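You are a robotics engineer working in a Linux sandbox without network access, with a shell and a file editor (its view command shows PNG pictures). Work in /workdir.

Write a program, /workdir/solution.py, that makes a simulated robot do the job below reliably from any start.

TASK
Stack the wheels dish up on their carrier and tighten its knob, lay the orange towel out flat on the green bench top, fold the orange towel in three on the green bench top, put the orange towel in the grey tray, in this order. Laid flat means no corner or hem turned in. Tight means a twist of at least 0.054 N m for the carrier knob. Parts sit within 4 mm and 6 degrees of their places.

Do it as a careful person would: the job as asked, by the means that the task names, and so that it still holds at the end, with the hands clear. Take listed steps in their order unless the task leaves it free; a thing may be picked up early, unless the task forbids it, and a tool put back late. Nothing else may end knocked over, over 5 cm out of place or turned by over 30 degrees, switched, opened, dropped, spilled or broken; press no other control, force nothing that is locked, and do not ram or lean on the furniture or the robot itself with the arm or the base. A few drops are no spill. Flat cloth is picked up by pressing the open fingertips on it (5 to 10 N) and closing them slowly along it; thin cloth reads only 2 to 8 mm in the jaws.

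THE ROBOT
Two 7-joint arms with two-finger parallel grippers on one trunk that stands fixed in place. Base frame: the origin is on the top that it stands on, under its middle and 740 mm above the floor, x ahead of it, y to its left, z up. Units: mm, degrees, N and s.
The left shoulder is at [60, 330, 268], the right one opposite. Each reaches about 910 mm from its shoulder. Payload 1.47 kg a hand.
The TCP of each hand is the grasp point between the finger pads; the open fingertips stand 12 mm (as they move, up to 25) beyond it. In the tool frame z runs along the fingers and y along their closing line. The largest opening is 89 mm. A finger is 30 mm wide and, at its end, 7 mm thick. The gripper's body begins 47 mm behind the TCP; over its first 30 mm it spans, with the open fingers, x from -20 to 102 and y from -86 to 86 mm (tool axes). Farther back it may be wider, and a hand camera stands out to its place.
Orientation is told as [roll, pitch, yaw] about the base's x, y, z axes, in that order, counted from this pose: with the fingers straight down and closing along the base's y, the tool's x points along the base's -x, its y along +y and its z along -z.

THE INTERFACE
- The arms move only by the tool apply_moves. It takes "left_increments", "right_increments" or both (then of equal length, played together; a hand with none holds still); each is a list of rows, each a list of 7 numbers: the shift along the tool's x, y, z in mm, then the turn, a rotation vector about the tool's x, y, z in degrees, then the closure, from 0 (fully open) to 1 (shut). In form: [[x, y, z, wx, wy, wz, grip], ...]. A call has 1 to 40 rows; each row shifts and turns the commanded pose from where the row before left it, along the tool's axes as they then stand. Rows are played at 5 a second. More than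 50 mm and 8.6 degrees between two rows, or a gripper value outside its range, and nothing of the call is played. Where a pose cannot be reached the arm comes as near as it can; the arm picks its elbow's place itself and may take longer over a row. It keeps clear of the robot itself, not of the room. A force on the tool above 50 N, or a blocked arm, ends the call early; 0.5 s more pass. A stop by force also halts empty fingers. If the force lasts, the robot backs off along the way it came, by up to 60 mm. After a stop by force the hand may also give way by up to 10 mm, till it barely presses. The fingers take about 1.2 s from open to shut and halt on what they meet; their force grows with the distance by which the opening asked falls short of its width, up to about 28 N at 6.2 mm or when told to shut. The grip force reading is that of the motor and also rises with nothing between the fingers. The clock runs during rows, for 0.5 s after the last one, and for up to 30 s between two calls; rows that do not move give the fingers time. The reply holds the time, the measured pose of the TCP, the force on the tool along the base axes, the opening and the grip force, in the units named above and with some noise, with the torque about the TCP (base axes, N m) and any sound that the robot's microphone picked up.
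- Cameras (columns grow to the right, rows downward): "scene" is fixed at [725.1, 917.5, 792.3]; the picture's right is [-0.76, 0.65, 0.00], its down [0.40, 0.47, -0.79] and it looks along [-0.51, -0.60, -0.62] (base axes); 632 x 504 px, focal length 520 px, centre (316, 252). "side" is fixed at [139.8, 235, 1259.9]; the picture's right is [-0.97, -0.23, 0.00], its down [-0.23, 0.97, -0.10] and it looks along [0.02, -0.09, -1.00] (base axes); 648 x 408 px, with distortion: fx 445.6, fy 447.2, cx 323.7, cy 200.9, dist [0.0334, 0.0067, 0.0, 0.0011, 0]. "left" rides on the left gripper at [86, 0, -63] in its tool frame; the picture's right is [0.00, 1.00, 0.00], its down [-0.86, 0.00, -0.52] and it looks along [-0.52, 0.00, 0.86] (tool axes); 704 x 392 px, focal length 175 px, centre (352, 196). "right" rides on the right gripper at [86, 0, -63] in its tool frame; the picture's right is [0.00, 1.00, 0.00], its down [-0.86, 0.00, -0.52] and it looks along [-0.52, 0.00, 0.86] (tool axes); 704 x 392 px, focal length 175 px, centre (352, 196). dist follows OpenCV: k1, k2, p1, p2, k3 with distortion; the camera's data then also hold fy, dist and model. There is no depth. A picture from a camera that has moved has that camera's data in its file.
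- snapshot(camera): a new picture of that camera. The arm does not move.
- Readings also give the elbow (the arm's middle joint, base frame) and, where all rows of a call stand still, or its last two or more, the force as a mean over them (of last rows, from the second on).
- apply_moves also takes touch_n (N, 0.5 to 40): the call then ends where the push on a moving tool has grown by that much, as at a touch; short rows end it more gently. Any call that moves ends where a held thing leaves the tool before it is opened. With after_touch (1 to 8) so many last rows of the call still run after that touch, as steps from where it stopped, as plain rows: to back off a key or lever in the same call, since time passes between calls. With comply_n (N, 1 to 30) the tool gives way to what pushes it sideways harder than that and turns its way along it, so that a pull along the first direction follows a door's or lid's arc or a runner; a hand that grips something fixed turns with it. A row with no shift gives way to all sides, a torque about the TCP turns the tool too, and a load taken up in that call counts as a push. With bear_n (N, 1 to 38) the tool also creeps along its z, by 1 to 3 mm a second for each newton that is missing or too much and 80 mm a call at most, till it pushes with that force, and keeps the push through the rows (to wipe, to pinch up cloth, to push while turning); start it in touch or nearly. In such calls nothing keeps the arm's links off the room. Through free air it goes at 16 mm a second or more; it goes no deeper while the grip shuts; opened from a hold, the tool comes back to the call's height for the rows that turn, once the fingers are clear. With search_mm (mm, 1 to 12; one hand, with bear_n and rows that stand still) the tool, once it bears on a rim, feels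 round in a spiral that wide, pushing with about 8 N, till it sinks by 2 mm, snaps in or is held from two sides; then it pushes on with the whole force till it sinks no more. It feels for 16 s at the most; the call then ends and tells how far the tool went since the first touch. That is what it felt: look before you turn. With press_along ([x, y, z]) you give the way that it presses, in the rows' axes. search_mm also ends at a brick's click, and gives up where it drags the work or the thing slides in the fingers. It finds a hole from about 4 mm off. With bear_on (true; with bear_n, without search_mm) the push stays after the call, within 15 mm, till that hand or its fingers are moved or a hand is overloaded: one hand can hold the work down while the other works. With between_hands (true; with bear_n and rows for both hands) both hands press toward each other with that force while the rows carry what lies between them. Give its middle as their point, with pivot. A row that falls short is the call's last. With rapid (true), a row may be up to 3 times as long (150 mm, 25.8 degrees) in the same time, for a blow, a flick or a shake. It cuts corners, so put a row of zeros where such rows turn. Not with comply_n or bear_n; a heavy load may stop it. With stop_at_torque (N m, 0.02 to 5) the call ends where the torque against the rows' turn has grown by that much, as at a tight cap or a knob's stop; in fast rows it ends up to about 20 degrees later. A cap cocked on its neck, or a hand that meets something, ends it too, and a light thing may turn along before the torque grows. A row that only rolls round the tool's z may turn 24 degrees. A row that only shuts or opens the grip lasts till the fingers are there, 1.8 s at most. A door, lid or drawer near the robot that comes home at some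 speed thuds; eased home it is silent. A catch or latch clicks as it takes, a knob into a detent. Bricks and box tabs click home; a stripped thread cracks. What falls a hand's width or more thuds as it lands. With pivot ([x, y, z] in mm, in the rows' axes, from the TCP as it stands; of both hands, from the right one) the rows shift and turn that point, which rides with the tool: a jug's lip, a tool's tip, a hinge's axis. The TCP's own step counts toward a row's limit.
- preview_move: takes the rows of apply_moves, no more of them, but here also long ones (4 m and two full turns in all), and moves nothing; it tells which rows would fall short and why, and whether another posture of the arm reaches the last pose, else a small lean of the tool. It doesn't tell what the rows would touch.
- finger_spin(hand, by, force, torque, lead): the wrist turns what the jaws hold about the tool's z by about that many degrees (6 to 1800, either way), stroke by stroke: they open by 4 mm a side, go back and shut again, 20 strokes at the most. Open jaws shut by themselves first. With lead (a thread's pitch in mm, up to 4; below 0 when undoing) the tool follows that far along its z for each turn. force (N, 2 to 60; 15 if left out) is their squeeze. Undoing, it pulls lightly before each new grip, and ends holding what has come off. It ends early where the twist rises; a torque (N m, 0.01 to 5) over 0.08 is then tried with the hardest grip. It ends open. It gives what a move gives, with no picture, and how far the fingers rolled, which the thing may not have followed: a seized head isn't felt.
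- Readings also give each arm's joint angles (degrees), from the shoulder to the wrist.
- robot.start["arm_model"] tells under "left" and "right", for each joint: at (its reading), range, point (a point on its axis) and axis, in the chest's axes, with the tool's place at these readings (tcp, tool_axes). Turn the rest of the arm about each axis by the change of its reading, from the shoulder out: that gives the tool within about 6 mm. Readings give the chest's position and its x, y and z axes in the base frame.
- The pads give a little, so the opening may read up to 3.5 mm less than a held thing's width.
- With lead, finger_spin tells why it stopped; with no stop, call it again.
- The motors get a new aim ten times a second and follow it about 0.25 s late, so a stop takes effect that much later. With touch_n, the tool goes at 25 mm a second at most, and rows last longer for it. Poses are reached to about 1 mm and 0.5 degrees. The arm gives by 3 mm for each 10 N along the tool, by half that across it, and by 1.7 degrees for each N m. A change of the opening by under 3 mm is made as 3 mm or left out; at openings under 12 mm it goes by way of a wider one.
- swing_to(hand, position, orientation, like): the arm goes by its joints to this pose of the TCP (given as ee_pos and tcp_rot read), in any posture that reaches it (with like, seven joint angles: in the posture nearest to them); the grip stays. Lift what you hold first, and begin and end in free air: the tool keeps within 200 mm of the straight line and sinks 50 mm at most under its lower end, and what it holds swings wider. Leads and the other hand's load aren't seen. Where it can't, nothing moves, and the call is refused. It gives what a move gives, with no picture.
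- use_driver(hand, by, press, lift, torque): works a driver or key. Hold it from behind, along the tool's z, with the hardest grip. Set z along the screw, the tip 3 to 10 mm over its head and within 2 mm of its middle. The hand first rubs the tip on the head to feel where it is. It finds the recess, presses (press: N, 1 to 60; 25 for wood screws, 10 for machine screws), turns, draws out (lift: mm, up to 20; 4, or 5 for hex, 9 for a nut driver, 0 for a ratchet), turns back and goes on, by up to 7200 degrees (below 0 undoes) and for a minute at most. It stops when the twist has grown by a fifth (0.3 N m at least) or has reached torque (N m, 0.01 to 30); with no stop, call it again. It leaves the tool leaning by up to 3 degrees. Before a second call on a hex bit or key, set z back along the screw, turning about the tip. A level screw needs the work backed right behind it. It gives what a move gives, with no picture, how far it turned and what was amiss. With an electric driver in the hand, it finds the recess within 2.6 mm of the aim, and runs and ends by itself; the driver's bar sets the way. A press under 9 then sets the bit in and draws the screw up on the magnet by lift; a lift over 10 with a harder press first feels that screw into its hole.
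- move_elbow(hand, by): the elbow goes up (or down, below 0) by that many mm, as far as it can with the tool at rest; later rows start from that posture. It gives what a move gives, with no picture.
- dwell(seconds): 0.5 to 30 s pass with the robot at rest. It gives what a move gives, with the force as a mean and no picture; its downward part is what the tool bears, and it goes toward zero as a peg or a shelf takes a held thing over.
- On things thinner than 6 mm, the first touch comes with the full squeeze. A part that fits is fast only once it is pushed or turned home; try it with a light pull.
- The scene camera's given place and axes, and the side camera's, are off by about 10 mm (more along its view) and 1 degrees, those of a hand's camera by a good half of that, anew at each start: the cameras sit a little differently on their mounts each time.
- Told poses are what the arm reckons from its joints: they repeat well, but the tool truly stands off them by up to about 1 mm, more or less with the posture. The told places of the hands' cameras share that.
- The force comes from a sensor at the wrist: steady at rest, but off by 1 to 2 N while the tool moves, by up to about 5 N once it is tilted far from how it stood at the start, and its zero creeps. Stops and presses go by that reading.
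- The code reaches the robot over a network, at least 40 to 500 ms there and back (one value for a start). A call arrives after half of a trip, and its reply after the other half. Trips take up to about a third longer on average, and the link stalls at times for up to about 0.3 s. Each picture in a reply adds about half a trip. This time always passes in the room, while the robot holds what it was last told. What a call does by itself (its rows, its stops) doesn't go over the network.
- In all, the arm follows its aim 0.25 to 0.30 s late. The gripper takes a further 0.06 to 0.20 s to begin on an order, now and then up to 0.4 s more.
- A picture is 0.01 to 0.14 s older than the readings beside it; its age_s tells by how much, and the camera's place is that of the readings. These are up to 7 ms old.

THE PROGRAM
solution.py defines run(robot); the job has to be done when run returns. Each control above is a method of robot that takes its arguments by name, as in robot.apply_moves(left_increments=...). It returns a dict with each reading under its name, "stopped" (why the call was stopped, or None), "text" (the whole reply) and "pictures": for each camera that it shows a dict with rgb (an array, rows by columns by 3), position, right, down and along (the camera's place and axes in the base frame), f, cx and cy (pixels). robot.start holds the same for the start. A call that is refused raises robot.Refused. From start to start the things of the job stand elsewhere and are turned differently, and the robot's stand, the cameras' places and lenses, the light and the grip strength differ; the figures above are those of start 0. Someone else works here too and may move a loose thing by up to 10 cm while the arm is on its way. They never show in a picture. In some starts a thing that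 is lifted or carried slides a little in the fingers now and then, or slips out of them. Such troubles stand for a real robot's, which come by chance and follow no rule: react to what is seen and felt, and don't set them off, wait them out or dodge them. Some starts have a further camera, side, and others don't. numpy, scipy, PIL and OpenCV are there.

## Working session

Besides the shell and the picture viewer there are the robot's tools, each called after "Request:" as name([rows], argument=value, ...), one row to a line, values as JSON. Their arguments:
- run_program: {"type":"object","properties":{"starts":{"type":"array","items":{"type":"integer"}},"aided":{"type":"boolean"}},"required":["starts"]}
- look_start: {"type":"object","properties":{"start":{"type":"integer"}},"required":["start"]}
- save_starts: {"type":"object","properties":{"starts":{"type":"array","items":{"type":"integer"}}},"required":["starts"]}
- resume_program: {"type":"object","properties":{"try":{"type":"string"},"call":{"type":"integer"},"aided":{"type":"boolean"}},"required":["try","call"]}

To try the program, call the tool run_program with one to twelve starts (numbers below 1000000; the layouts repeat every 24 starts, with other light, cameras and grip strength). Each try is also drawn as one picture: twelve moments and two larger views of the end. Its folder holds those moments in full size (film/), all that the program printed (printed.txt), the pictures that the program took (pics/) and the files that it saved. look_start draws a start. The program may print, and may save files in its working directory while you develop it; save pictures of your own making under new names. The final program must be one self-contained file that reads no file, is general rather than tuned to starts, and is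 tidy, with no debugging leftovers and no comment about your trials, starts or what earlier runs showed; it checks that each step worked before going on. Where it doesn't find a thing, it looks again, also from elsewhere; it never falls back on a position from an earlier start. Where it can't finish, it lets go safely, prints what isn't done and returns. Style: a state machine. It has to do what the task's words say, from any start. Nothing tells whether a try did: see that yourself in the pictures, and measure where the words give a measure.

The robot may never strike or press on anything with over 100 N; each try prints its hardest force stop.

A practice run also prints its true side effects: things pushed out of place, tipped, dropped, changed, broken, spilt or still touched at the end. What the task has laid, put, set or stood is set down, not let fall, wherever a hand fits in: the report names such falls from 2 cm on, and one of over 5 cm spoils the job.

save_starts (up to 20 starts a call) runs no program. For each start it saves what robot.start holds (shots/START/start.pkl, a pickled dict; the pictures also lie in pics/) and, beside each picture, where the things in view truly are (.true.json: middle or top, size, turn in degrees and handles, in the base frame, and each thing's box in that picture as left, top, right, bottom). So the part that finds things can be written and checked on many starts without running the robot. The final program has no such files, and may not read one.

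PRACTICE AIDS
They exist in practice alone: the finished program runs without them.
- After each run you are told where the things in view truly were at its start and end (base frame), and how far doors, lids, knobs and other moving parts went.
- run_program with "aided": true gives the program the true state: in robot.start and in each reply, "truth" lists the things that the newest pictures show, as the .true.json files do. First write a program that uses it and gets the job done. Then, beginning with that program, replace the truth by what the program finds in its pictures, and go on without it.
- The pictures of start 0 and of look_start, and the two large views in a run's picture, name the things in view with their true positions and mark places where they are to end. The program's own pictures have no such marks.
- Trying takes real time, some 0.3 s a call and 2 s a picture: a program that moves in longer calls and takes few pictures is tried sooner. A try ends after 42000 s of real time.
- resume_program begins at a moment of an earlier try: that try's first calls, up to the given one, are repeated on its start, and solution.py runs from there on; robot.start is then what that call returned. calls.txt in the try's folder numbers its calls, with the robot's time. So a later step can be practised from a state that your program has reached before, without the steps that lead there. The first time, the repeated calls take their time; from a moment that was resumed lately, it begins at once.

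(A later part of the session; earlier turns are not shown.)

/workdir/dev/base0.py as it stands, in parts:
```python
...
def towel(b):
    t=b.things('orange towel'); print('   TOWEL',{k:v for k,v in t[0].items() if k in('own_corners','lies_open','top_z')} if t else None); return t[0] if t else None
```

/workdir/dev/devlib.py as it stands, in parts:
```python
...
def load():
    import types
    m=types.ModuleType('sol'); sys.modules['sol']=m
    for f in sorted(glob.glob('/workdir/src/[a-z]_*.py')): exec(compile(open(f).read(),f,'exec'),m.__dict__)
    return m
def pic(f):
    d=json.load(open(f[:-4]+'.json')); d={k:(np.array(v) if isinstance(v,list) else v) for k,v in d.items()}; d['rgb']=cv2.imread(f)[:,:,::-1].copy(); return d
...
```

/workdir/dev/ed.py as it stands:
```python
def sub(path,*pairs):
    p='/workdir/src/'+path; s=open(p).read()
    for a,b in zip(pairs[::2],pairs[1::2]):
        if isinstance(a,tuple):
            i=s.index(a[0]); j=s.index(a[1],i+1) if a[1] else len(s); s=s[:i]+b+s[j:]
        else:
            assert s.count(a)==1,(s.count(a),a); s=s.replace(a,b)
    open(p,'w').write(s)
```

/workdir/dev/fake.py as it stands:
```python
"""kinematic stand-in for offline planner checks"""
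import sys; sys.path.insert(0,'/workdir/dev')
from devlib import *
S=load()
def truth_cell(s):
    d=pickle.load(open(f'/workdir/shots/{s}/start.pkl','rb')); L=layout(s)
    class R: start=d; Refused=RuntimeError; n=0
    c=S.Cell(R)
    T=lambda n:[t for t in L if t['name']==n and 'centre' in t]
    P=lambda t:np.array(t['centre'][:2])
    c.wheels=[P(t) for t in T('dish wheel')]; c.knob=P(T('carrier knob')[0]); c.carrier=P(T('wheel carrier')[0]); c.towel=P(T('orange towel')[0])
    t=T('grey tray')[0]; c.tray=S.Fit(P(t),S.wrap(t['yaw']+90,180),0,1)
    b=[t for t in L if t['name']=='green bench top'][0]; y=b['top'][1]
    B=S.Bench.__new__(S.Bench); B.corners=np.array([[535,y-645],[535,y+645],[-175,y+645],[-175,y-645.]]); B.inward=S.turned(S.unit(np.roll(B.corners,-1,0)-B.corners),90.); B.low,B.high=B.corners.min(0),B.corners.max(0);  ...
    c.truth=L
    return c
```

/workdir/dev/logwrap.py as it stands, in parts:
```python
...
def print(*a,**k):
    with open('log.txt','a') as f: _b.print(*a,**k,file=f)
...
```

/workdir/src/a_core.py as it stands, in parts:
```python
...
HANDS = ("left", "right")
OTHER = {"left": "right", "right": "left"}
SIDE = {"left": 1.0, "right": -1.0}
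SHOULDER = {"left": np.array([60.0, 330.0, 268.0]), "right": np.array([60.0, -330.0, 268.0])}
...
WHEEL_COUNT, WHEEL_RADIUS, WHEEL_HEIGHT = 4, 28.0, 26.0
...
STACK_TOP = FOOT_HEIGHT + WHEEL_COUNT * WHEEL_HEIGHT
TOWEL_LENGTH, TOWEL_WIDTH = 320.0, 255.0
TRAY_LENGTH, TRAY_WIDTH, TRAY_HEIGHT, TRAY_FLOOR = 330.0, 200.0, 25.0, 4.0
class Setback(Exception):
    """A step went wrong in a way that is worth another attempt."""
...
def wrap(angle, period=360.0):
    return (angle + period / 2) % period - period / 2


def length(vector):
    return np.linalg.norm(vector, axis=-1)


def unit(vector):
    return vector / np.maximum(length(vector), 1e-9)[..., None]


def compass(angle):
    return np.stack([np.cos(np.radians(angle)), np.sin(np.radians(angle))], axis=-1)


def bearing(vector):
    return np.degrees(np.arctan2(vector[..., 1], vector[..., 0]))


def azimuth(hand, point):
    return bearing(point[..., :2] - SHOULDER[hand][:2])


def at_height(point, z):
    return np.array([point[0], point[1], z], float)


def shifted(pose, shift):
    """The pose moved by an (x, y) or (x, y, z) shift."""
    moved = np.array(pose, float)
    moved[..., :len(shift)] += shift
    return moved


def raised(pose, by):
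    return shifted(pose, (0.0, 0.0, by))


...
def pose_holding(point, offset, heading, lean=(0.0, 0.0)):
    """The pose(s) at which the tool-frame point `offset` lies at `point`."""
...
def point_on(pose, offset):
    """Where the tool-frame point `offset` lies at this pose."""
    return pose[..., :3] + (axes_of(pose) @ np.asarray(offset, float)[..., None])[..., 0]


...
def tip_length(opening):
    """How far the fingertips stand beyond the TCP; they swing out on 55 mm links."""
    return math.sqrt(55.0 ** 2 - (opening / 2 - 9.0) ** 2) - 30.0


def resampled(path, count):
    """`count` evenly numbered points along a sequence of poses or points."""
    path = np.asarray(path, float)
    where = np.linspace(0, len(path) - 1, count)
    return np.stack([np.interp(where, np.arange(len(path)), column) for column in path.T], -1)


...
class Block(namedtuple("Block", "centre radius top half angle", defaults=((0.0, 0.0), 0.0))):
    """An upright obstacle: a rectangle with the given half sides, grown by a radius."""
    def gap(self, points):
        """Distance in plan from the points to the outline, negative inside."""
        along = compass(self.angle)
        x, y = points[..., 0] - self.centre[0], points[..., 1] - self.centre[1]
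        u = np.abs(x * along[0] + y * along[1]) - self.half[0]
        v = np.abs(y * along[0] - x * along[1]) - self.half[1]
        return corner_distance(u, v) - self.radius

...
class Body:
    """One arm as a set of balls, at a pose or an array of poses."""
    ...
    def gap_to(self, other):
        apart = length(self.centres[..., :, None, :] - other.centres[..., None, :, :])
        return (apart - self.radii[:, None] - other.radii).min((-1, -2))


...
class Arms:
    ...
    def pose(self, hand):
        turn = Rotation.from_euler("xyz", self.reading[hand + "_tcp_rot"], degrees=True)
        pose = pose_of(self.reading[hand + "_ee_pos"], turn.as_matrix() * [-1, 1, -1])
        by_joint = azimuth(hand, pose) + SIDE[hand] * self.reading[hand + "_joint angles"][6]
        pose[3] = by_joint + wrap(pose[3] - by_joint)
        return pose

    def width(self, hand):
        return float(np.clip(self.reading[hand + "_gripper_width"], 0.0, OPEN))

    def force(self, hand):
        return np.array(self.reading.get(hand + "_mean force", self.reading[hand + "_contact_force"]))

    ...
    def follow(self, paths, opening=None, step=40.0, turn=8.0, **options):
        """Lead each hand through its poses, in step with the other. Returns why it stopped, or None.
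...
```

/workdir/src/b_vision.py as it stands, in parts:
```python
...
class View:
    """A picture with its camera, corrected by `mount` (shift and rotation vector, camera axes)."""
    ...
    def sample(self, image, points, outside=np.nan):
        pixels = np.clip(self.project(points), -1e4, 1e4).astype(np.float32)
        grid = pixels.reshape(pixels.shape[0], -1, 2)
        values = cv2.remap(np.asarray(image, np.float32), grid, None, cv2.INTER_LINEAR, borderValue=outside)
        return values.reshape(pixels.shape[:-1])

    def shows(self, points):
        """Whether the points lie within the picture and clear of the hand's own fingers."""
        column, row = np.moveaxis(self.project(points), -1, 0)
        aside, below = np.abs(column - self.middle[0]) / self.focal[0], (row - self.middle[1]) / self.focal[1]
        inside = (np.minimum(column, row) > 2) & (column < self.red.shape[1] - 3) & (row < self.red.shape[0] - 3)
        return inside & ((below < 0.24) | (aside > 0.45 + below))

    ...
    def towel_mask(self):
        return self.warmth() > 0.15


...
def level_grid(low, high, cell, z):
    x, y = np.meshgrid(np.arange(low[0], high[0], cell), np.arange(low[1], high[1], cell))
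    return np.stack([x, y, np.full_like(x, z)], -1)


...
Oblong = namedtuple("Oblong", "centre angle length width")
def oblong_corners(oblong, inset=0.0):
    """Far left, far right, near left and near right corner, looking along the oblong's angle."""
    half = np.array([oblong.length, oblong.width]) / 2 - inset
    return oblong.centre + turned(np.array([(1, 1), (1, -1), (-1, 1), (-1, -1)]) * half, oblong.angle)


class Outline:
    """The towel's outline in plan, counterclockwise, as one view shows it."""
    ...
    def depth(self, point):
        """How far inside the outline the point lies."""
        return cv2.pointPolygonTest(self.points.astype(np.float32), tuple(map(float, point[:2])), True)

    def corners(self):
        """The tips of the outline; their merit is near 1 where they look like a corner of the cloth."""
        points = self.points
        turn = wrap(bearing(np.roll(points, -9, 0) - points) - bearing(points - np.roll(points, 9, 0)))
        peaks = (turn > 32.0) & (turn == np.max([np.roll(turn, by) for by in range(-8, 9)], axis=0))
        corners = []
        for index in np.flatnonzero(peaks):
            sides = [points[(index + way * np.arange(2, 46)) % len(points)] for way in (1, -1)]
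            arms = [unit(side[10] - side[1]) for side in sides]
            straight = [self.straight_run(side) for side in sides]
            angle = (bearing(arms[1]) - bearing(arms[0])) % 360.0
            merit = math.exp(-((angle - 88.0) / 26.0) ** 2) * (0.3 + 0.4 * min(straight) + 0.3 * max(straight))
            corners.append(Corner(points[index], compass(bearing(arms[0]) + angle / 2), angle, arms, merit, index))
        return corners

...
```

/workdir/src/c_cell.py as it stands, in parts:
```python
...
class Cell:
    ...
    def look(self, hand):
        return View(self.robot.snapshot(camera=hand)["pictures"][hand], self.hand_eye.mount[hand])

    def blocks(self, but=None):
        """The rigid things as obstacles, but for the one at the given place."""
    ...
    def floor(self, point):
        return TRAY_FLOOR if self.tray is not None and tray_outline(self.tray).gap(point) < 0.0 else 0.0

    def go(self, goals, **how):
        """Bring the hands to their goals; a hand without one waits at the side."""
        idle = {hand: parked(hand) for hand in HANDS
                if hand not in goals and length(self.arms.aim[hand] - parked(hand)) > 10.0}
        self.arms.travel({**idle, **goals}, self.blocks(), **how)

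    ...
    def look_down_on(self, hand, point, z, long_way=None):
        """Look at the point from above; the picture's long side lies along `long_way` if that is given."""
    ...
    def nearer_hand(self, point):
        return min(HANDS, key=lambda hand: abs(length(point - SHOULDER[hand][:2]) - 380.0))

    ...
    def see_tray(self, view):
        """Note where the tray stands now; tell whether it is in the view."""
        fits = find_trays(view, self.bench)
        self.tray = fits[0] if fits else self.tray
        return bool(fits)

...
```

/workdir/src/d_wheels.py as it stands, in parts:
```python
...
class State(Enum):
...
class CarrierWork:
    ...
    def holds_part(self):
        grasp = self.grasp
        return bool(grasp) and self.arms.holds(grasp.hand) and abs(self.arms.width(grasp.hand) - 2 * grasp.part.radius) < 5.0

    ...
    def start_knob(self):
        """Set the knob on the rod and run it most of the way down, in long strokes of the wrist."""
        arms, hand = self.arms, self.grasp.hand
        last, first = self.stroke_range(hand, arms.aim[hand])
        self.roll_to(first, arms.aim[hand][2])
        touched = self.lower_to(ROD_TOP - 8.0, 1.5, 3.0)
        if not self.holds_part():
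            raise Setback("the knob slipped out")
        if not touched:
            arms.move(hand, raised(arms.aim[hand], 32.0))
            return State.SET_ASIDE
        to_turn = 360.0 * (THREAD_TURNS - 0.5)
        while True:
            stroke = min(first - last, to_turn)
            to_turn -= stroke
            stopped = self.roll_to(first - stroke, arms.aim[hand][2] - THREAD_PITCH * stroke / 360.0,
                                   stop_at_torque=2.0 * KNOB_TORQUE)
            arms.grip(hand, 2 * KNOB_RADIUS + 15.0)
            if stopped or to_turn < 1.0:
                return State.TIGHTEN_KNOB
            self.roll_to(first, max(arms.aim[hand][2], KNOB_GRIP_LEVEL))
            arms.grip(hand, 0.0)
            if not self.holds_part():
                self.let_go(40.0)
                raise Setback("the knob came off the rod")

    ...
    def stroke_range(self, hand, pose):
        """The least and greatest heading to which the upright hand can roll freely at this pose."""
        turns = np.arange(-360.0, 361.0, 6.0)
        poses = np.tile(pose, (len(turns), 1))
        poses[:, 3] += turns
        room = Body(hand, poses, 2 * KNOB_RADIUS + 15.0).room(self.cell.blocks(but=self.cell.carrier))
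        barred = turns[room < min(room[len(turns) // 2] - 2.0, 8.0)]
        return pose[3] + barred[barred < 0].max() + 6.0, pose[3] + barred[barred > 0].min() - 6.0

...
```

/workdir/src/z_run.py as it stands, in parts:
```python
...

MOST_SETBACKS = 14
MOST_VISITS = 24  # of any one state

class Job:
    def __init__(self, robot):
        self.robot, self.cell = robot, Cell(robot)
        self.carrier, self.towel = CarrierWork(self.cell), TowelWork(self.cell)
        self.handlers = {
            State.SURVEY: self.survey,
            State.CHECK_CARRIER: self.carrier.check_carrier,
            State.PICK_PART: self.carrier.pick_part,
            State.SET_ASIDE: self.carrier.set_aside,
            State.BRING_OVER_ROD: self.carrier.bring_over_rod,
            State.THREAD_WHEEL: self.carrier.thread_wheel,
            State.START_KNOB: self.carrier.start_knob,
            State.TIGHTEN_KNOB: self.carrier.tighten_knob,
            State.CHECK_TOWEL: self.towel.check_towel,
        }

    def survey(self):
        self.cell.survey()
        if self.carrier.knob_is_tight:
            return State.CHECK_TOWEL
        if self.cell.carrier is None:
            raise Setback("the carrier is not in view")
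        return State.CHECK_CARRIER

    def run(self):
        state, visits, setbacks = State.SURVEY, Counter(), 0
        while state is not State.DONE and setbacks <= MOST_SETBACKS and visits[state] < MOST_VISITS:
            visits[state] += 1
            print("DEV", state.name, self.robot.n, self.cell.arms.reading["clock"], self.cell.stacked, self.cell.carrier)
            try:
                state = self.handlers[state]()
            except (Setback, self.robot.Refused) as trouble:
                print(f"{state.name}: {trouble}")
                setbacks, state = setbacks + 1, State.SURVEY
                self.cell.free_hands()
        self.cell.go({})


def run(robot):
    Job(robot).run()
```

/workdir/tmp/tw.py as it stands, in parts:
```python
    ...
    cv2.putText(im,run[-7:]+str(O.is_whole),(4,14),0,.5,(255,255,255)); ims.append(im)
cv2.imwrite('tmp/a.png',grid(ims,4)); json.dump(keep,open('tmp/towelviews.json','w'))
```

```bash
cd /workdir; python3 - <<'E'
import sys; sys.path.insert(0,'/workdir/dev')
from ed import sub
sub('d_wheels.py','min(room[len(turns) // 2] - 2.0, 8.0)','min(room[len(turns) // 2] - 10.0, 8.0)',
'if stopped or to_turn < 1.0:','if stopped or min(stroke, to_turn) < 45.0:')
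E
cat > src/e_cloth.py <<'E'


# ---------------------------------------------------------------------------- handling cloth

TIP = (0.0, 0.0, tip_length(0.0))
PINCH_OPENING, PINCH_FORCE = 34.0, 6.5

# Where a hand pinches the cloth, and the bearing of the hem there, from the right hand to the left.
Hold = namedtuple("Hold", "point hem")

# A station is [x, y, z, bearing, span]: the middle between the fingertips that hold a hem, the
# bearing from the right hand to the left, and their distance, which is 0 for a single hand.


def pinch_options(hand, hold, floor, blocks, opening):
    """The best poses, with their scores, in which the fingers stand on the cloth and close across its hem."""
    side, twist, tilt = (grid.ravel() for grid in np.meshgrid(
        (0.0, 180.0), np.arange(-60.0, 61.0, 15.0), np.arange(-30.0, 31.0, 7.5)))
    ahead = azimuth(hand, hold.point)
    heading = ahead + wrap(hold.hem + 90.0 - 90.0 * SIDE[hand] + side + twist - ahead)
    edge = TIP + np.outer(np.sign(tilt), (9.0, 0.0, 0.0))
    poses = pose_holding(at_height(hold.point, floor), edge, heading, compass(heading) * tilt[:, None])
    room = Body(hand, np.stack([poses, raised(poses, 60.0)]), opening).room(blocks).min(0)
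    scores = np.minimum(room, 15.0) + 3.0 * np.minimum(room, 3.0) - 0.12 * np.abs(twist) - 0.4 * np.abs(tilt) - side / 45.0
    best = np.argsort(-scores)[:30]
    return poses[best], scores[best] - 24.0


def plan_pinch(cell, holds, opening=PINCH_OPENING):
    """(score, pose of each hand) for taking these holds; the score is 0 at best."""
    options = {hand: pinch_options(hand, hold, cell.floor(hold.point), cell.blocks(), opening) for hand, hold in holds.items()}
    if len(holds) == 1:
        (hand, (poses, scores)), = options.items()
        return scores[0], {hand: poses[0]}
    (left, left_scores), (right, right_scores) = options["left"], options["right"]
    gaps = Body("left", left[:, None], opening).gap_to(Body("right", right[None], opening))
    scores = left_scores[:, None] + right_scores + 2.0 * np.minimum(gaps + 8.0, 0.0)
    row, column = np.unravel_index(scores.argmax(), scores.shape)
    return scores.max(), {"left": left[row], "right": right[column]}


def cheapest_chain(costs, options, start):
    """The index of one option for each step, so that their costs and the changes between them are least."""
    changes = 0.004 * length(options[:, None] - options) ** 2
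    total, came_from = costs[0] + 0.004 * length(options - start) ** 2, []
    for cost in costs[1:]:
        sums = total[:, None] + changes
        came_from.append(sums.argmin(0))
        total = sums.min(0) + cost
    chain = [total.argmin()]
    for links in reversed(came_from):
        chain.append(links[chain[-1]])
    return chain[::-1]


def closely_spaced(stations, step=45.0):
    """The stations after the first, with more between those that lie far apart."""
    stations = np.asarray(stations, float)
    counts = np.ceil(np.abs(np.diff(stations, axis=0) * [1, 1, 1, 3, 0.5]).max(1) / step + 1e-6).astype(int)
    return np.concatenate([resampled(stations[index:index + 2], count + 1)[1:] for index, count in enumerate(counts)])


class Clasp:
    """One hand or both holding a hem."""

    WRISTS = np.array([(twist, x, y) for twist in range(-75, 76, 25) for x in range(-48, 49, 12)
                       for y in range(-48, 49, 12) if math.hypot(x, y) < 55], float)

    def __init__(self, cell, holds, poses):
        self.cell, self.arms, self.holds, self.poses = cell, cell.arms, holds, dict(poses)
        tips = np.array([point_on(poses[hand], TIP) for hand in HANDS if hand in poses])
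        line = tips[0, :2] - tips[-1, :2]
        hem = bearing(line) if len(holds) == 2 else next(iter(holds.values())).hem
        self.station = np.array([*tips.mean(0), hem, length(line)])
        self.to_hem = {hand: poses[hand][3] - hem - wrap(hold.hem - hem) for hand, hold in holds.items()}

    def plan(self, stations, lean=(0.0, 0.0)):
        """(score, path of each hand) through the stations, with the wrists turned aside no more than needed."""
        stations = closely_spaced([self.station, *stations])
        steps, twists, leans = np.arange(len(stations)), self.WRISTS[:, 0], self.WRISTS[:, 1:]
        wanted = np.linspace(0.0, 1.0, len(steps))[:, None, None] * lean
        unease = 0.05 * np.abs(twists) + (0.06 + 0.3 * (stations[:, 2:3] < 40.0)) * length(leans - wanted)
        poses, bodies, rooms, paths, scores = {}, {}, {}, {}, {}
        for hand in self.holds:
            tips = stations[:, :3] + np.pad(SIDE[hand] * stations[:, 4:] / 2 * compass(stations[:, 3]), ((0, 0), (0, 1)))
            poses[hand] = pose_holding(tips[:, None], TIP, stations[:, 3:4] + self.to_hem[hand] + twists, leans)
            bodies[hand] = Body(hand, poses[hand], PINCH_OPENING)
            rooms[hand] = bodies[hand].room(self.cell.blocks())
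        for hand in (2 * list(self.holds))[:2 * len(self.holds) - 1]:
            room, start = rooms[hand], self.poses[hand][3:] - (self.station[3] + self.to_hem[hand], 0.0, 0.0)
            if OTHER[hand] in paths:
                other = Body(OTHER[hand], paths[OTHER[hand]][:, None], PINCH_OPENING)
                room = np.minimum(room, bodies[hand].gap_to(other) + 10.0)
            chain = cheapest_chain(unease + np.maximum(12.0 - room, 0.0), self.WRISTS, start)
            paths[hand] = poses[hand][steps, chain]
            scores[hand] = min(room[steps, chain].min() - 8.0, 0.0) - unease[steps, chain].mean()
        return sum(scores.values()), paths

    def carry(self, stations, lean=(0.0, 0.0), step=28.0):
        score, paths = self.plan(stations, lean)
        print("DEV carry", round(score, 1), np.round(stations[-1]))
        if score < -70.0:
            raise Setback("there is no clear way for the towel")
        stopped = self.arms.follow(paths, step=step)
        if stopped or any(length(self.arms.pose(hand) - path[-1]) > 12.0 for hand, path in paths.items()):
            raise Setback(stopped or "an arm fell short with the towel")
        self.station, self.poses = np.array(stations[-1], float), {hand: path[-1] for hand, path in paths.items()}

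    def shift(self, *shifts, **how):
        """Move the hands alike, by each of the shifts from where they are."""
        return self.arms.follow({hand: [shifted(self.arms.aim[hand], by) for by in shifts] for hand in self.holds}, **how)

    def is_holding(self):
        return all(self.arms.holds(hand) for hand in self.holds)

    def take(self, outline, opening=PINCH_OPENING):
        """Press the open fingertips on the cloth and close them; tell whether every hand has it."""
        cell, arms = self.cell, self.arms
        cell.go({hand: raised(pose, 60.0) for hand, pose in self.poses.items()}, opening=opening)
        hand = next(iter(self.holds))
        if not outline.is_still_in(cell.look(hand), self.holds[hand].point):
            return False
        arms.aim.update({hand: arms.pose(hand) for hand in self.holds})
        arms.follow({hand: [raised(pose, 14.0), pose] for hand, pose in self.poses.items()}, step=(16.0, 4.0))
        for _ in range(3):
            lack = {hand: PINCH_FORCE - arms.force(hand)[2] for hand in self.holds}
            print("DEV press", lack)
            if max(map(abs, lack.values())) < 2.0:
                break
            arms.follow({hand: [raised(arms.aim[hand], -0.3 * lack[hand])] for hand in self.holds})
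        self.shift(*[(0.0, 0.0)] * 5, opening=[*np.linspace(opening, 14.0, 4)[1:], 0.0, 0.0])
        print("DEV pinch", [arms.width(hand) for hand in self.holds], [pose.round() for pose in self.poses.values()])
        if not self.is_holding():
            self.let_go()
        return self.is_holding()

    def stretch(self):
        """Part the hands until the hem between them is just taut."""
        arms, outward = self.arms, compass(self.station[3]) / 2
        arms.follow({hand: [shifted(arms.aim[hand], SIDE[hand] * outward * (TOWEL_LENGTH - self.station[4]))] for hand in HANDS},
                    step=3.0, touch_n=2.0)
        self.poses = dict(arms.aim)
        self.station[4] = length(point_on(self.poses["left"], TIP) - point_on(self.poses["right"], TIP)) - 4.0

    def let_go(self, way=(0.0, 0.0)):
        """Open the fingers, stroke out the hem along `way` and rise."""
        self.shift((0.0, 0.0), (0.0, 0.0), way, (*way, 70.0), opening=PINCH_OPENING, step=(9.0, 9.0, 9.0, 25.0))


def lay_stations(centre, way, hem, span, hang, floor, drag):
    """Stations that lay a hanging cloth down round the centre, the hands going the given way."""
    profile = np.array([(-0.08, 1.07), (0.0, 0.97), (0.34, 0.8), (0.6, 0.6), (0.78, 0.42), (0.93, 0.18), (1.0, 0.08)])
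    along, heights = np.vstack([profile * (hang - 25.0) - (drag, 0.0), (hang - 25.0, 4.0)]).T
    places = centre + np.outer(along - hang / 2, compass(way))
    return np.column_stack([places, heights + floor, np.broadcast_to((hem, span), places.shape)])


def approach(cell, start, goal, hang):
    """Stations that bring a hanging cloth from one station to above another, clear of tray and carrier."""
    stations = resampled([start, goal], 9)
    near = min(Block(station[:2], 0.0, 0.0, (station[4] / 2 + 30.0, 30.0), station[3]).gap(cell.carrier) for station in stations)
    stations[1:-1, 2] = hang + (STACK_TOP if near < WHEEL_RADIUS else TRAY_HEIGHT)
    return [np.array([*start[:2], stations[1, 2] / 2 + start[2] / 2, *start[3:]]), stations[1], stations[-2]]


def choose_site(cell, hang, span):
    """The best free place to lay the towel: clear of things, and with its corners in easy reach."""
    pitch = 5.0
    grid = level_grid((-50.0, -560.0), (600.0, 620.0), pitch, 0.0)[..., :2]
    clearance, around = cell.clearance(grid).astype(np.float32), level_grid((-210, -210), (211, 211), pitch, 0.0)
    best = (-math.inf, None)
    for angle in np.arange(-75.0, 76.0, 5.0):
        shape = Block((0.0, 0.0), 0.0, 0.0, (hang / 2, span / 2), angle).gap(around) < pitch / 2
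        free = cv2.erode(clearance, shape.astype(np.uint8), borderValue=-100.0)
        score = 0.6 * np.minimum(free, 50.0) + 2.5 * np.minimum(free, 18.0) - 0.1 * abs(angle) - 0.01 * length(grid - cell.towel)
        for hand, corner in zip(2 * HANDS, oblong_corners(Oblong(0.0, angle, hang, span), 15.0)):
            own, other, trunk, carrier = (length(grid + corner - place[:2]) for place in (
                SHOULDER[hand], SHOULDER[OTHER[hand]], np.zeros(2), cell.carrier))
            strains = (260.0 - own, own - 620.0, 240.0 - other, 170.0 - trunk, 150.0 - carrier)
            score -= 0.003 * sum(np.maximum(strain, 0.0) ** 2 for strain in strains)
        if score.max() > best[0]:
            best = (score.max(), Oblong(grid.reshape(-1, 2)[score.argmax()], angle, hang, span))
    return best[1]
E
cat > src/f_towel.py <<'E'


# --------------------------------------------------------------------------------- the towel

HEM_INSET = 12.0  # of a pinch, from the edge of the cloth
FOLDED_LENGTHS = (TOWEL_LENGTH, TOWEL_LENGTH * 2 / 3, TOWEL_LENGTH / 3)
BUNDLE_OPENING = 46.0


def corner_hold(corner, line):
    """A hold just inside the corner, across whichever of its sides runs more nearly along the line."""
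    turn = min((wrap(bearing(arm) - line, 180.0) for arm in corner.arms), key=abs)
    return Hold(corner.point + corner.inward * (17.0 if corner.merit > 0.6 else 23.0), line + turn)


def pair_merit(outline, one, two):
    """How much two corners look like the ends of one short hem."""
    line, apart = two.point - one.point, length(two.point - one.point)
    aimed = [max(arm @ unit(way * line) for arm in corner.arms) for corner, way in ((one, 1), (two, -1))]
    steps = (one.index - two.index) % len(outline.points)
    run = Outline.STEP * min(steps, len(outline.points) - steps)
    whole = math.exp(-((apart - TOWEL_WIDTH) / 14.0) ** 2 - ((run - apart) / 25.0) ** 2)
    return (one.merit + two.merit + 0.4 * sum(aimed) + whole
            - max(run - 290.0, 0.0) / 70.0 - max(170.0 - run, 0.0) / 50.0 - max(apart - 275.0, 0.0) / 100.0)


class TowelWork:
    """The states that lay the towel out, fold it and put it in the tray."""

    def __init__(self, cell):
        self.cell, self.arms = cell, cell.arms
        self.outline = self.shape = None
        self.folds = self.spreads = 0
        self.was_flat = self.is_stowed = False

    # Sensing.

    def see_towel(self):
        cell = self.cell
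        long_way = self.outline.box.angle if self.outline else 0.0
        for z in (245.0, 300.0):
            self.outline = Outline(cell.look_down_on(cell.nearer_hand(cell.towel), cell.towel, z, long_way), cell.towel)
            moved = length(self.outline.box.centre - cell.towel)
            cell.towel, long_way = self.outline.box[:2]
            if self.outline.is_whole and moved < 90.0:
                break
        print("DEV outline", np.round([*cell.towel, *self.outline.box[1:], self.outline.area / 816.0]), self.outline.is_whole)

    def has_shape(self, folds):
        """Whether the outline is that of the towel after so many folds; notes it with its angle along the folding."""
        box = self.outline.box
        if folds and abs(wrap(box.angle - self.shape.angle, 180.0)) > 45.0:
            box = Oblong(box.centre, box.angle + 90.0, box.width, box.length)
        if folds:
            box = box._replace(angle=self.shape.angle + wrap(box.angle - self.shape.angle, 180.0))
        self.shape, slack = box, 24.0 if folds else 11.0
        lack = max(-self.outline.depth(corner) for corner in oblong_corners(box))
        print("DEV shape", folds, round(lack), round(self.outline.area / (box.length * box.width), 3))
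        return (max(abs(box.length - FOLDED_LENGTHS[folds]), abs(box.width - TOWEL_WIDTH), lack) < slack
                and self.outline.area > (0.8 if folds else 0.95) * box.length * box.width)

    # Planning.

    def choose_corners(self):
        """A clasp of two corners that share a hem, else of the best single corner."""
        cell, corners = self.cell, self.outline.corners()
        pairs = sorted(((pair_merit(self.outline, one, two), one, two) for one in corners for two in corners
                        if length(one.point - two.point) > 140.0 and abs(bearing(one.point - two.point) - 90.0) < 89.0),
                       key=lambda pair: -pair[0])
        options = [(merit, {"left": corner_hold(one, bearing(one.point - two.point)),
                            "right": corner_hold(two, bearing(one.point - two.point))})
                   for merit, one, two in pairs[:5] if self.spreads % 5 != 4]
        options += [(0.5 * corner.merit, {hand: corner_hold(corner, bearing(corner.inward) + 90.0)})
                    for corner in corners for hand in HANDS]
        plans = [(merit, holds, *plan_pinch(cell, holds)) for merit, holds in options]
        merit, holds, score, poses = max(plans, key=lambda plan: plan[0] + 0.012 * plan[2] + 0.03 * min(plan[2] + 35.0, 0.0))
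        print("DEV corners", round(merit, 2), round(score), [hold.point.round() for hold in holds.values()])
        return Clasp(cell, holds, poses)

    def lay_options(self, clasp, site, floor=0.0, drag=40.0):
        """(whether the cloth stays the same side up, stations) for each way to lay the hanging cloth on the site."""
        hem, span = clasp.station[3:]
        hems = [hem + wrap(site.angle + 90.0 - hem)] if span else [
            hem + wrap(site.angle + 90.0 - hem, 180.0) + turn for turn in (-180.0, 0.0, 180.0)]
        for end in hems:
            for side in (-90.0, 90.0):
                lay = lay_stations(site.centre, end + side, end, span, site.length, floor, drag)
                yield side, lay

    def fold_options(self):
        """(clasp, stations, way) for each way to make the next fold."""
        shape = self.shape
        travel = shape.length * 2 / 3 - 4.0 if self.folds == 0 else shape.length - 4.0
        for inset in FOLD_INSETS:
            for way in (shape.angle, shape.angle + 180.0)[self.folds:]:
                start = shape.centre - compass(way) * (shape.length / 2 - HEM_INSET)
                for hem in (hem for hem in (wrap(way + 90.0), wrap(way - 90.0)) if abs(wrap(hem - 90.0)) < 110.0):
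                    holds = {hand: Hold(self.inside_hem(start + SIDE[hand] * compass(hem) * (shape.width / 2 - inset), way), hem)
                             for hand in HANDS}
                    score, poses = plan_pinch(self.cell, holds)
                    clasp = Clasp(self.cell, holds, poses)
                    yield score - 0.1 * inset, clasp, fold_stations(clasp.station, way, travel), way

    def inside_hem(self, point, way, inset=HEM_INSET):
        """The point on the line through the given one that lies `inset` inside the outline."""
        line = point + np.outer(np.arange(-30.0, 30.0), compass(way))
        return next((place for place in line if self.outline.depth(place) >= 0.0), point) + inset * compass(way)

    # States.

    def check_towel(self):
        if self.cell.towel is None:
            raise Setback("the towel is not in view")
        self.see_towel()
        self.folds = next((folds for folds in range(self.folds, 0, -1) if self.has_shape(folds)), 0)
        if self.folds == 2:
            return State.STOW_TOWEL
        if self.folds == 0:
            self.was_flat = self.has_shape(0) and self.cell.clearance(self.outline.points).min() > -4.0
        return State.FOLD_TOWEL if self.was_flat else State.SPREAD_TOWEL

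    def spread_towel(self):
        """Lift the towel by two corners, let it hang out and lay it down on a free place."""
        cell, clasp = self.cell, self.choose_corners()
        self.spreads += 1
        if not clasp.take(self.outline):
            return State.CHECK_TOWEL
        clasp.carry(lift_stations(clasp.station, cell.towel, TOWEL_LENGTH))
        outward = -90.0 * np.sign(wrap(bearing(cell.towel - np.mean([hold.point for hold in clasp.holds.values()], 0)) - clasp.station[3]))
        if len(clasp.holds) == 2:
            clasp.stretch()
        if not clasp.is_holding():
            raise Setback("the towel slipped out")
        sides = (TOWEL_WIDTH, TOWEL_LENGTH) if clasp.station[4] > TOWEL_WIDTH else (TOWEL_LENGTH, TOWEL_WIDTH)
        site = choose_site(cell, *sides)
        print("DEV site", np.round([*site.centre, site.angle, clasp.station[4]]))
        ways = [(side, [*approach(cell, clasp.station, lay[0], site.length), *lay]) for side, lay in self.lay_options(clasp, site)]
        side, stations = max(ways, key=lambda way: clasp.plan(way[1])[0] + SAME_SIDE_BONUS * (way[0] == outward))
        clasp.carry(stations)
        clasp.let_go(compass(stations[-1][3] + side) * (0.0 if side == outward else 40.0))
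        cell.towel = site.centre
        return State.CHECK_TOWEL

    def fold_towel(self):
        """Carry one short hem over by two thirds, then the other over to the first crease."""
        options = sorted(self.fold_options(), key=lambda option: -option[0])[:5]
        _, clasp, stations, way = max(options, key=lambda option: option[0] + option[1].plan(option[2])[0])
        if clasp.take(self.outline):
            self.folds, self.shape = self.folds + 1, self.shape._replace(angle=way - 180.0 * self.folds)
            clasp.carry(stations, lean=FOLD_LEAN * compass(way), step=20.0)
            clasp.let_go(FOLD_STROKE * compass(way))
        return State.CHECK_TOWEL

    def stow_towel(self):
        """Take the folded towel by one end and lay it along the tray."""
        cell, shape = self.cell, self.shape
        if cell.tray is None or not cell.see_tray(cell.look_down_on(cell.nearer_hand(cell.tray.centre), cell.tray.centre, 280.0, cell.tray.angle)):
            raise Setback("the tray is not where it was")
        bed, options = Oblong(cell.tray.centre, cell.tray.angle, shape.width, shape.length), []
        for inward in (shape.angle + 90.0, shape.angle - 90.0):
            point = self.inside_hem(shape.centre - compass(inward) * shape.width / 2, inward, 17.0)
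            for hand in HANDS:
                holds = {hand: Hold(point, inward + 90.0)}
                score, poses = plan_pinch(cell, holds, BUNDLE_OPENING)
                clasp = Clasp(cell, holds, poses)
                lift = lift_stations(clasp.station, shape.centre, bed.length)
                for side, lay in self.lay_options(clasp, bed, TRAY_FLOOR + 4.0, 10.0):
                    if side > 0:
                        stations = [*lift, *approach(cell, lift[-1], lay[0], bed.length), *lay]
                        options.append((score + clasp.plan(stations)[0] - 0.02 * abs(lay[0, 3] - lift[0][3]), clasp, stations))
        _, clasp, stations = max(options, key=lambda option: option[0])
        if not clasp.take(self.outline, BUNDLE_OPENING):
            return State.CHECK_TOWEL
        clasp.carry(stations)
        clasp.let_go()
        cell.towel = bed.centre
        return State.CHECK_TRAY

    def check_tray(self):
        self.see_towel()
        self.is_stowed = self.has_shape(2)
        return State.DONE


def lift_stations(station, middle, hang):
    """Stations that draw a lying cloth up over its middle without dragging it."""
    return [np.array([*(station[:2] + part * (middle - station[:2])), z, *station[3:]])
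            for part, z in ((0.0, station[2] + 35.0), (0.3, 0.55 * hang), (1.0, hang + 15.0))]


def fold_stations(station, way, travel):
    """Stations that carry a hem over by `travel`; the pinch has gathered some of the cloth."""
    reach = travel / 2 - HEM_INSET - PINCH_OPENING / 2
    return [np.array([*(station[:2] + compass(way) * reach * (1.0 - x)), 6.0 + 0.8 * reach * z, *station[3:]])
            for x, z in compass(np.arange(22.5, 181.0, 22.5))]


FOLD_INSETS = (15.0, 35.0, 55.0)
FOLD_LEAN, FOLD_STROKE, SAME_SIDE_BONUS = 0.0, 50.0, 12.0
E
python3 - <<'E'
import sys; sys.path.insert(0,'/workdir/dev')
from ed import sub
sub('b_vision.py','''    def corners(self):
''','''    def is_still_in(self, view, near):
        """Whether a later view shows this outline around the given point."""
        points = level_grid(near - 48.0, near + 49.0, 6.0, 2.0).reshape(-1, 3)
        depths = np.array([self.depth(point) for point in points])
        telling = view.shows(points) & (np.abs(depths) > 7.0)
        cloth = view.sample(view.towel_mask(), points, 0.0) > 0.5
        return cloth[telling & (depths > 0)].sum() >= 0.85 * (telling & (depths > 0)).sum() and (
            cloth[telling & (depths < 0)].sum() <= 0.3 * (telling & (depths < 0)).sum())

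    def corners(self):
''')
sub('z_run.py',('            State.CHECK_TOWEL: self',None),'''            State.CHECK_TOWEL: self.towel.check_towel,
            State.SPREAD_TOWEL: self.towel.spread_towel,
            State.FOLD_TOWEL: self.towel.fold_towel,
            State.STOW_TOWEL: self.towel.stow_towel,
            State.CHECK_TRAY: self.towel.check_tray,
            State.FREE_HANDS: self.free_hands,
        }

    def survey(self):
        self.cell.survey()
        if self.cell.carrier is None:
            raise Setback("the carrier is not in view")
        return State.CHECK_TOWEL if self.carrier.knob_is_tight else State.CHECK_CARRIER

    def free_hands(self):
        self.cell.free_hands()
        return State.SURVEY

    def step(self, state):
        """Run one state and return the next."""
        try:
            return self.handlers[state]()
        except (Setback, self.robot.Refused) as trouble:
            print(f"{state.name}: {trouble}")
            return State.SET_ASIDE if state is State.BRING_OVER_ROD and self.carrier.holds_part() else State.FREE_HANDS

    def undone(self):
        steps = {"stack the wheels": self.cell.stacked == WHEEL_COUNT, "tighten the knob": self.carrier.knob_is_tight,
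                 "lay the towel out flat": self.towel.was_flat, "fold the towel in three": self.towel.folds == 2,
                 "put the towel in the tray": self.towel.is_stowed}
        return [step for step, done in steps.items() if not done]

    def run(self):
        state, visits = State.SURVEY, Counter()
        while state is not State.DONE and visits[state] < MOST_VISITS.get(state, 40):
            visits[state] += 1
            print("DEV", state.name, self.robot.n, self.cell.arms.reading["clock"], self.cell.stacked, self.cell.carrier)
            state = self.step(state)
        try:
            self.cell.free_hands()
            self.cell.go({})
        except (Setback, self.robot.Refused) as trouble:
            print(f"The arms are not parked: {trouble}")
        print("Not done: " + ", ".join(self.undone()) if self.undone() else "The job is done.")


def run(robot):
    Job(robot).run()
''',('MOST_SETBACKS = ','\n\nclass Job'),'MOST_VISITS = {State.FREE_HANDS: 12, State.SET_ASIDE: 14, State.SPREAD_TOWEL: 16, State.STOW_TOWEL: 6}\n')
E
cat > tmp/p2.py <<'E'
"""offline: site and plan scores for each layout (wheels already stacked)"""
import sys,time; sys.path.insert(0,'dev')
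from fake import *
V=json.load(open('tmp/towelviews.json')); ims=[]; sc=.3
S.print=lambda *a,**k:None
class Flat(S.Outline):
    def __init__(s,b):
        c=S.oblong_corners(b)[[0,2,3,1,0]]; s.points=np.concatenate([S.resampled(c[i:i+2],int(S.length(c[i+1]-c[i])/2))[:-1] for i in range(4)]); s.box=b; s.area=b.length*b.width
for s in map(int,sys.argv[1:]) if sys.argv[1:] else range(20):
    c=truth_cell(s); c.wheels=[]; c.knob=None; c.stacked=4; T=S.TowelWork(c); t0=time.time(); o=f'{s}:'
    site=S.choose_site(c,320.,255.); o+=f' site {site.centre} {site.angle} free {c.clearance(Flat(site).points).min():.0f} ({time.time()-t0:.1f}s)'
    def spread(tag):
        global o
        cl=T.choose_corners(); sc_=S.plan_pinch(c,cl.holds)[0]
        st=S.lift_stations(cl.station,c.towel,320.); a,p=cl.plan(st); cl.station=st[-1].copy(); cl.poses={h:p[h][-1] for h in p}
        if len(p)==2: cl.station[4]=228
        r=[cl.plan([*S.approach(c,cl.station,l[0],320.),*l])[0] for side,l in T.lay_options(cl,site)]
        o+=f' |{tag} n{len(p)} pinch {sc_:.0f} lift {a:.0f} lay {np.round(r)}'
    if str(s) in V: T.outline=S.Outline(S.View(pic(V[str(s)])),c.towel); spread('heap')
    T.outline=Flat(site); T.shape=site; c.towel=site.centre
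    f={}
    for sc_,cl,st,way in T.fold_options(): f.setdefault(round(way),[]).append('%.0f/%.0f'%(sc_,cl.plan(st)[0]))
    o+=' |fold '+' ; '.join(' '.join(v) for v in f.values())
    print(o,'%.0fs'%(time.time()-t0),flush=True)
    im=np.full((int(640*sc),int(1300*sc),3),40,np.uint8); P=lambda p:(int((560-p[1])*sc),int((570-p[0])*sc))
    cv2.fillPoly(im,[np.array([P(p) for p in c.bench.corners])],(120,170,130))
    for b,col in((S.Oblong(c.tray.centre,c.tray.angle,330,200),(110,110,110)),(site,(40,100,230))): cv2.fillPoly(im,[np.array([P(p) for p in S.oblong_corners(b)[[0,2,3,1]]])],col)
    for p,r,col in(((60,330),64,255),((60,-330),64,255),((0,0),48,255),(c.carrier,45,0)): cv2.circle(im,P(p),int(r*sc),(col,)*3,-1)
    cv2.putText(im,str(s),(4,14),0,.5,(255,255,255)); ims.append(im)
cv2.imwrite('tmp/a.png',grid(ims,4))
E
python3 tmp/p2.py
```

```text
0: site [350.  65.] 0.0 free 22 (0.9s) |heap n2 pinch -5 lift -1 lay [-0. -0.] |fold -9/-3 -8/-2 -7/-2 ; -2/-2 -4/-1 -7/-2 7s
1: site [315.  90.] -45.0 free 17 (1.1s) |heap n2 pinch 0 lift -1 lay [-3. -2.] |fold -5/0 -8/0 -10/-2 ; -5/-1 -7/-1 -9/-1 8s
2: site [265. 145.] 45.0 free 50 (1.2s) |fold -5/-4 -6/-5 -10/-4 ; -4/-3 -4/-2 -7/-4 4s
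3: site [ 285. -135.] -45.0 free 47 (1.2s) |heap n2 pinch -6 lift -1 lay [-3. -2.] |fold -4/-3 -4/-2 -7/-1 ; -2/-2 -4/-2 -7/-2 8s
4: site [315. 135.] -30.0 free 18 (1.2s) |fold -14/-1 -18/-1 -18/-2 ; -3/-2 -5/-1 -7/-2 4s
5: site [285. 155.] 50.0 free 49 (0.9s) |heap n2 pinch -6 lift 0 lay [-2. -2.] |fold -4/-3 -4/-2 -7/-4 ; -2/-3 -4/-2 -7/-4 8s
6: site [235. 135.] 35.0 free 37 (1.2s) |fold -9/-5 -11/-4 -12/-5 ; -3/-3 -4/-3 -7/-4 4s
7: site [325.   0.] 0.0 free 50 (1.3s) |fold -5/0 -7/0 -9/-1 ; -2/0 -4/0 -7/-2 5s
8: site [325.   0.] 0.0 free 50 (1.0s) |heap n2 pinch -2 lift 0 lay [-0.  0.] |fold -5/0 -7/0 -9/-1 ; -2/0 -4/0 -7/-2 7s
9: site [325.   0.] 0.0 free 50 (0.9s) |fold -5/0 -7/0 -9/-1 ; -2/0 -4/0 -7/-2 4s
10: site [240. 135.] 35.0 free 41 (1.2s) |heap n2 pinch -10 lift -1 lay [-4. -3.] |fold -10/-4 -11/-3 -12/-4 ; -2/-3 -4/-2 -7/-4 8s
11: site [ 325. -105.] 0.0 free 50 (1.0s) |fold -17/-1 -21/-1 -21/-1 ; -2/0 -4/0 -7/-2 4s
12: site [325.  15.] 0.0 free 50 (1.2s) |heap n2 pinch 0 lift -0 lay [-1.  0.] |fold -3/0 -7/0 -9/-1 ; -2/0 -4/0 -7/-2 8s
13: site [ 285. -115.] -45.0 free 47 (1.1s) |fold -9/-2 -13/-1 -9/-0 ; -2/-2 -4/-3 -7/-1 4s
14: site [310.  95.] -45.0 free 22 (1.1s) |heap n2 pinch 0 lift -1 lay [-3. -2.] |fold -8/0 -8/-1 -12/-2 ; -5/-1 -7/-1 -9/-1 8s
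15: site [325. -10.] 0.0 free 48 (1.3s) |fold -4/-1 -7/-0 -9/-1 ; -2/-1 -4/-1 -7/-2 4s
16: site [330. -95.] 0.0 free 41 (1.1s) |heap n2 pinch -4 lift 0 lay [-1. -1.] |fold -15/-1 -11/-1 -19/-1 ; -2/-0 -4/-0 -7/-2 7s
17: site [325.   0.] 5.0 free 33 (0.9s) |heap n2 pinch 0 lift -0 lay [-4. -5.] |fold -6/0 -8/-1 -7/-1 ; -2/-0 -4/-0 -7/-2 7s
18: site [350. 125.] 5.0 free 14 (1.1s) |heap n2 pinch -2 lift -1 lay [-3. -9.] |fold -13/-2 -14/-1 -18/-3 ; -2/0 -4/0 -7/-2 8s
19: site [ 315. -140.] 30.0 free 18 (1.2s) |heap n2 pinch -2 lift 0 lay [-3. -1.] |fold -15/-1 -18/-1 -18/-2 ; -3/-2 -5/-1 -7/-2 7s
```

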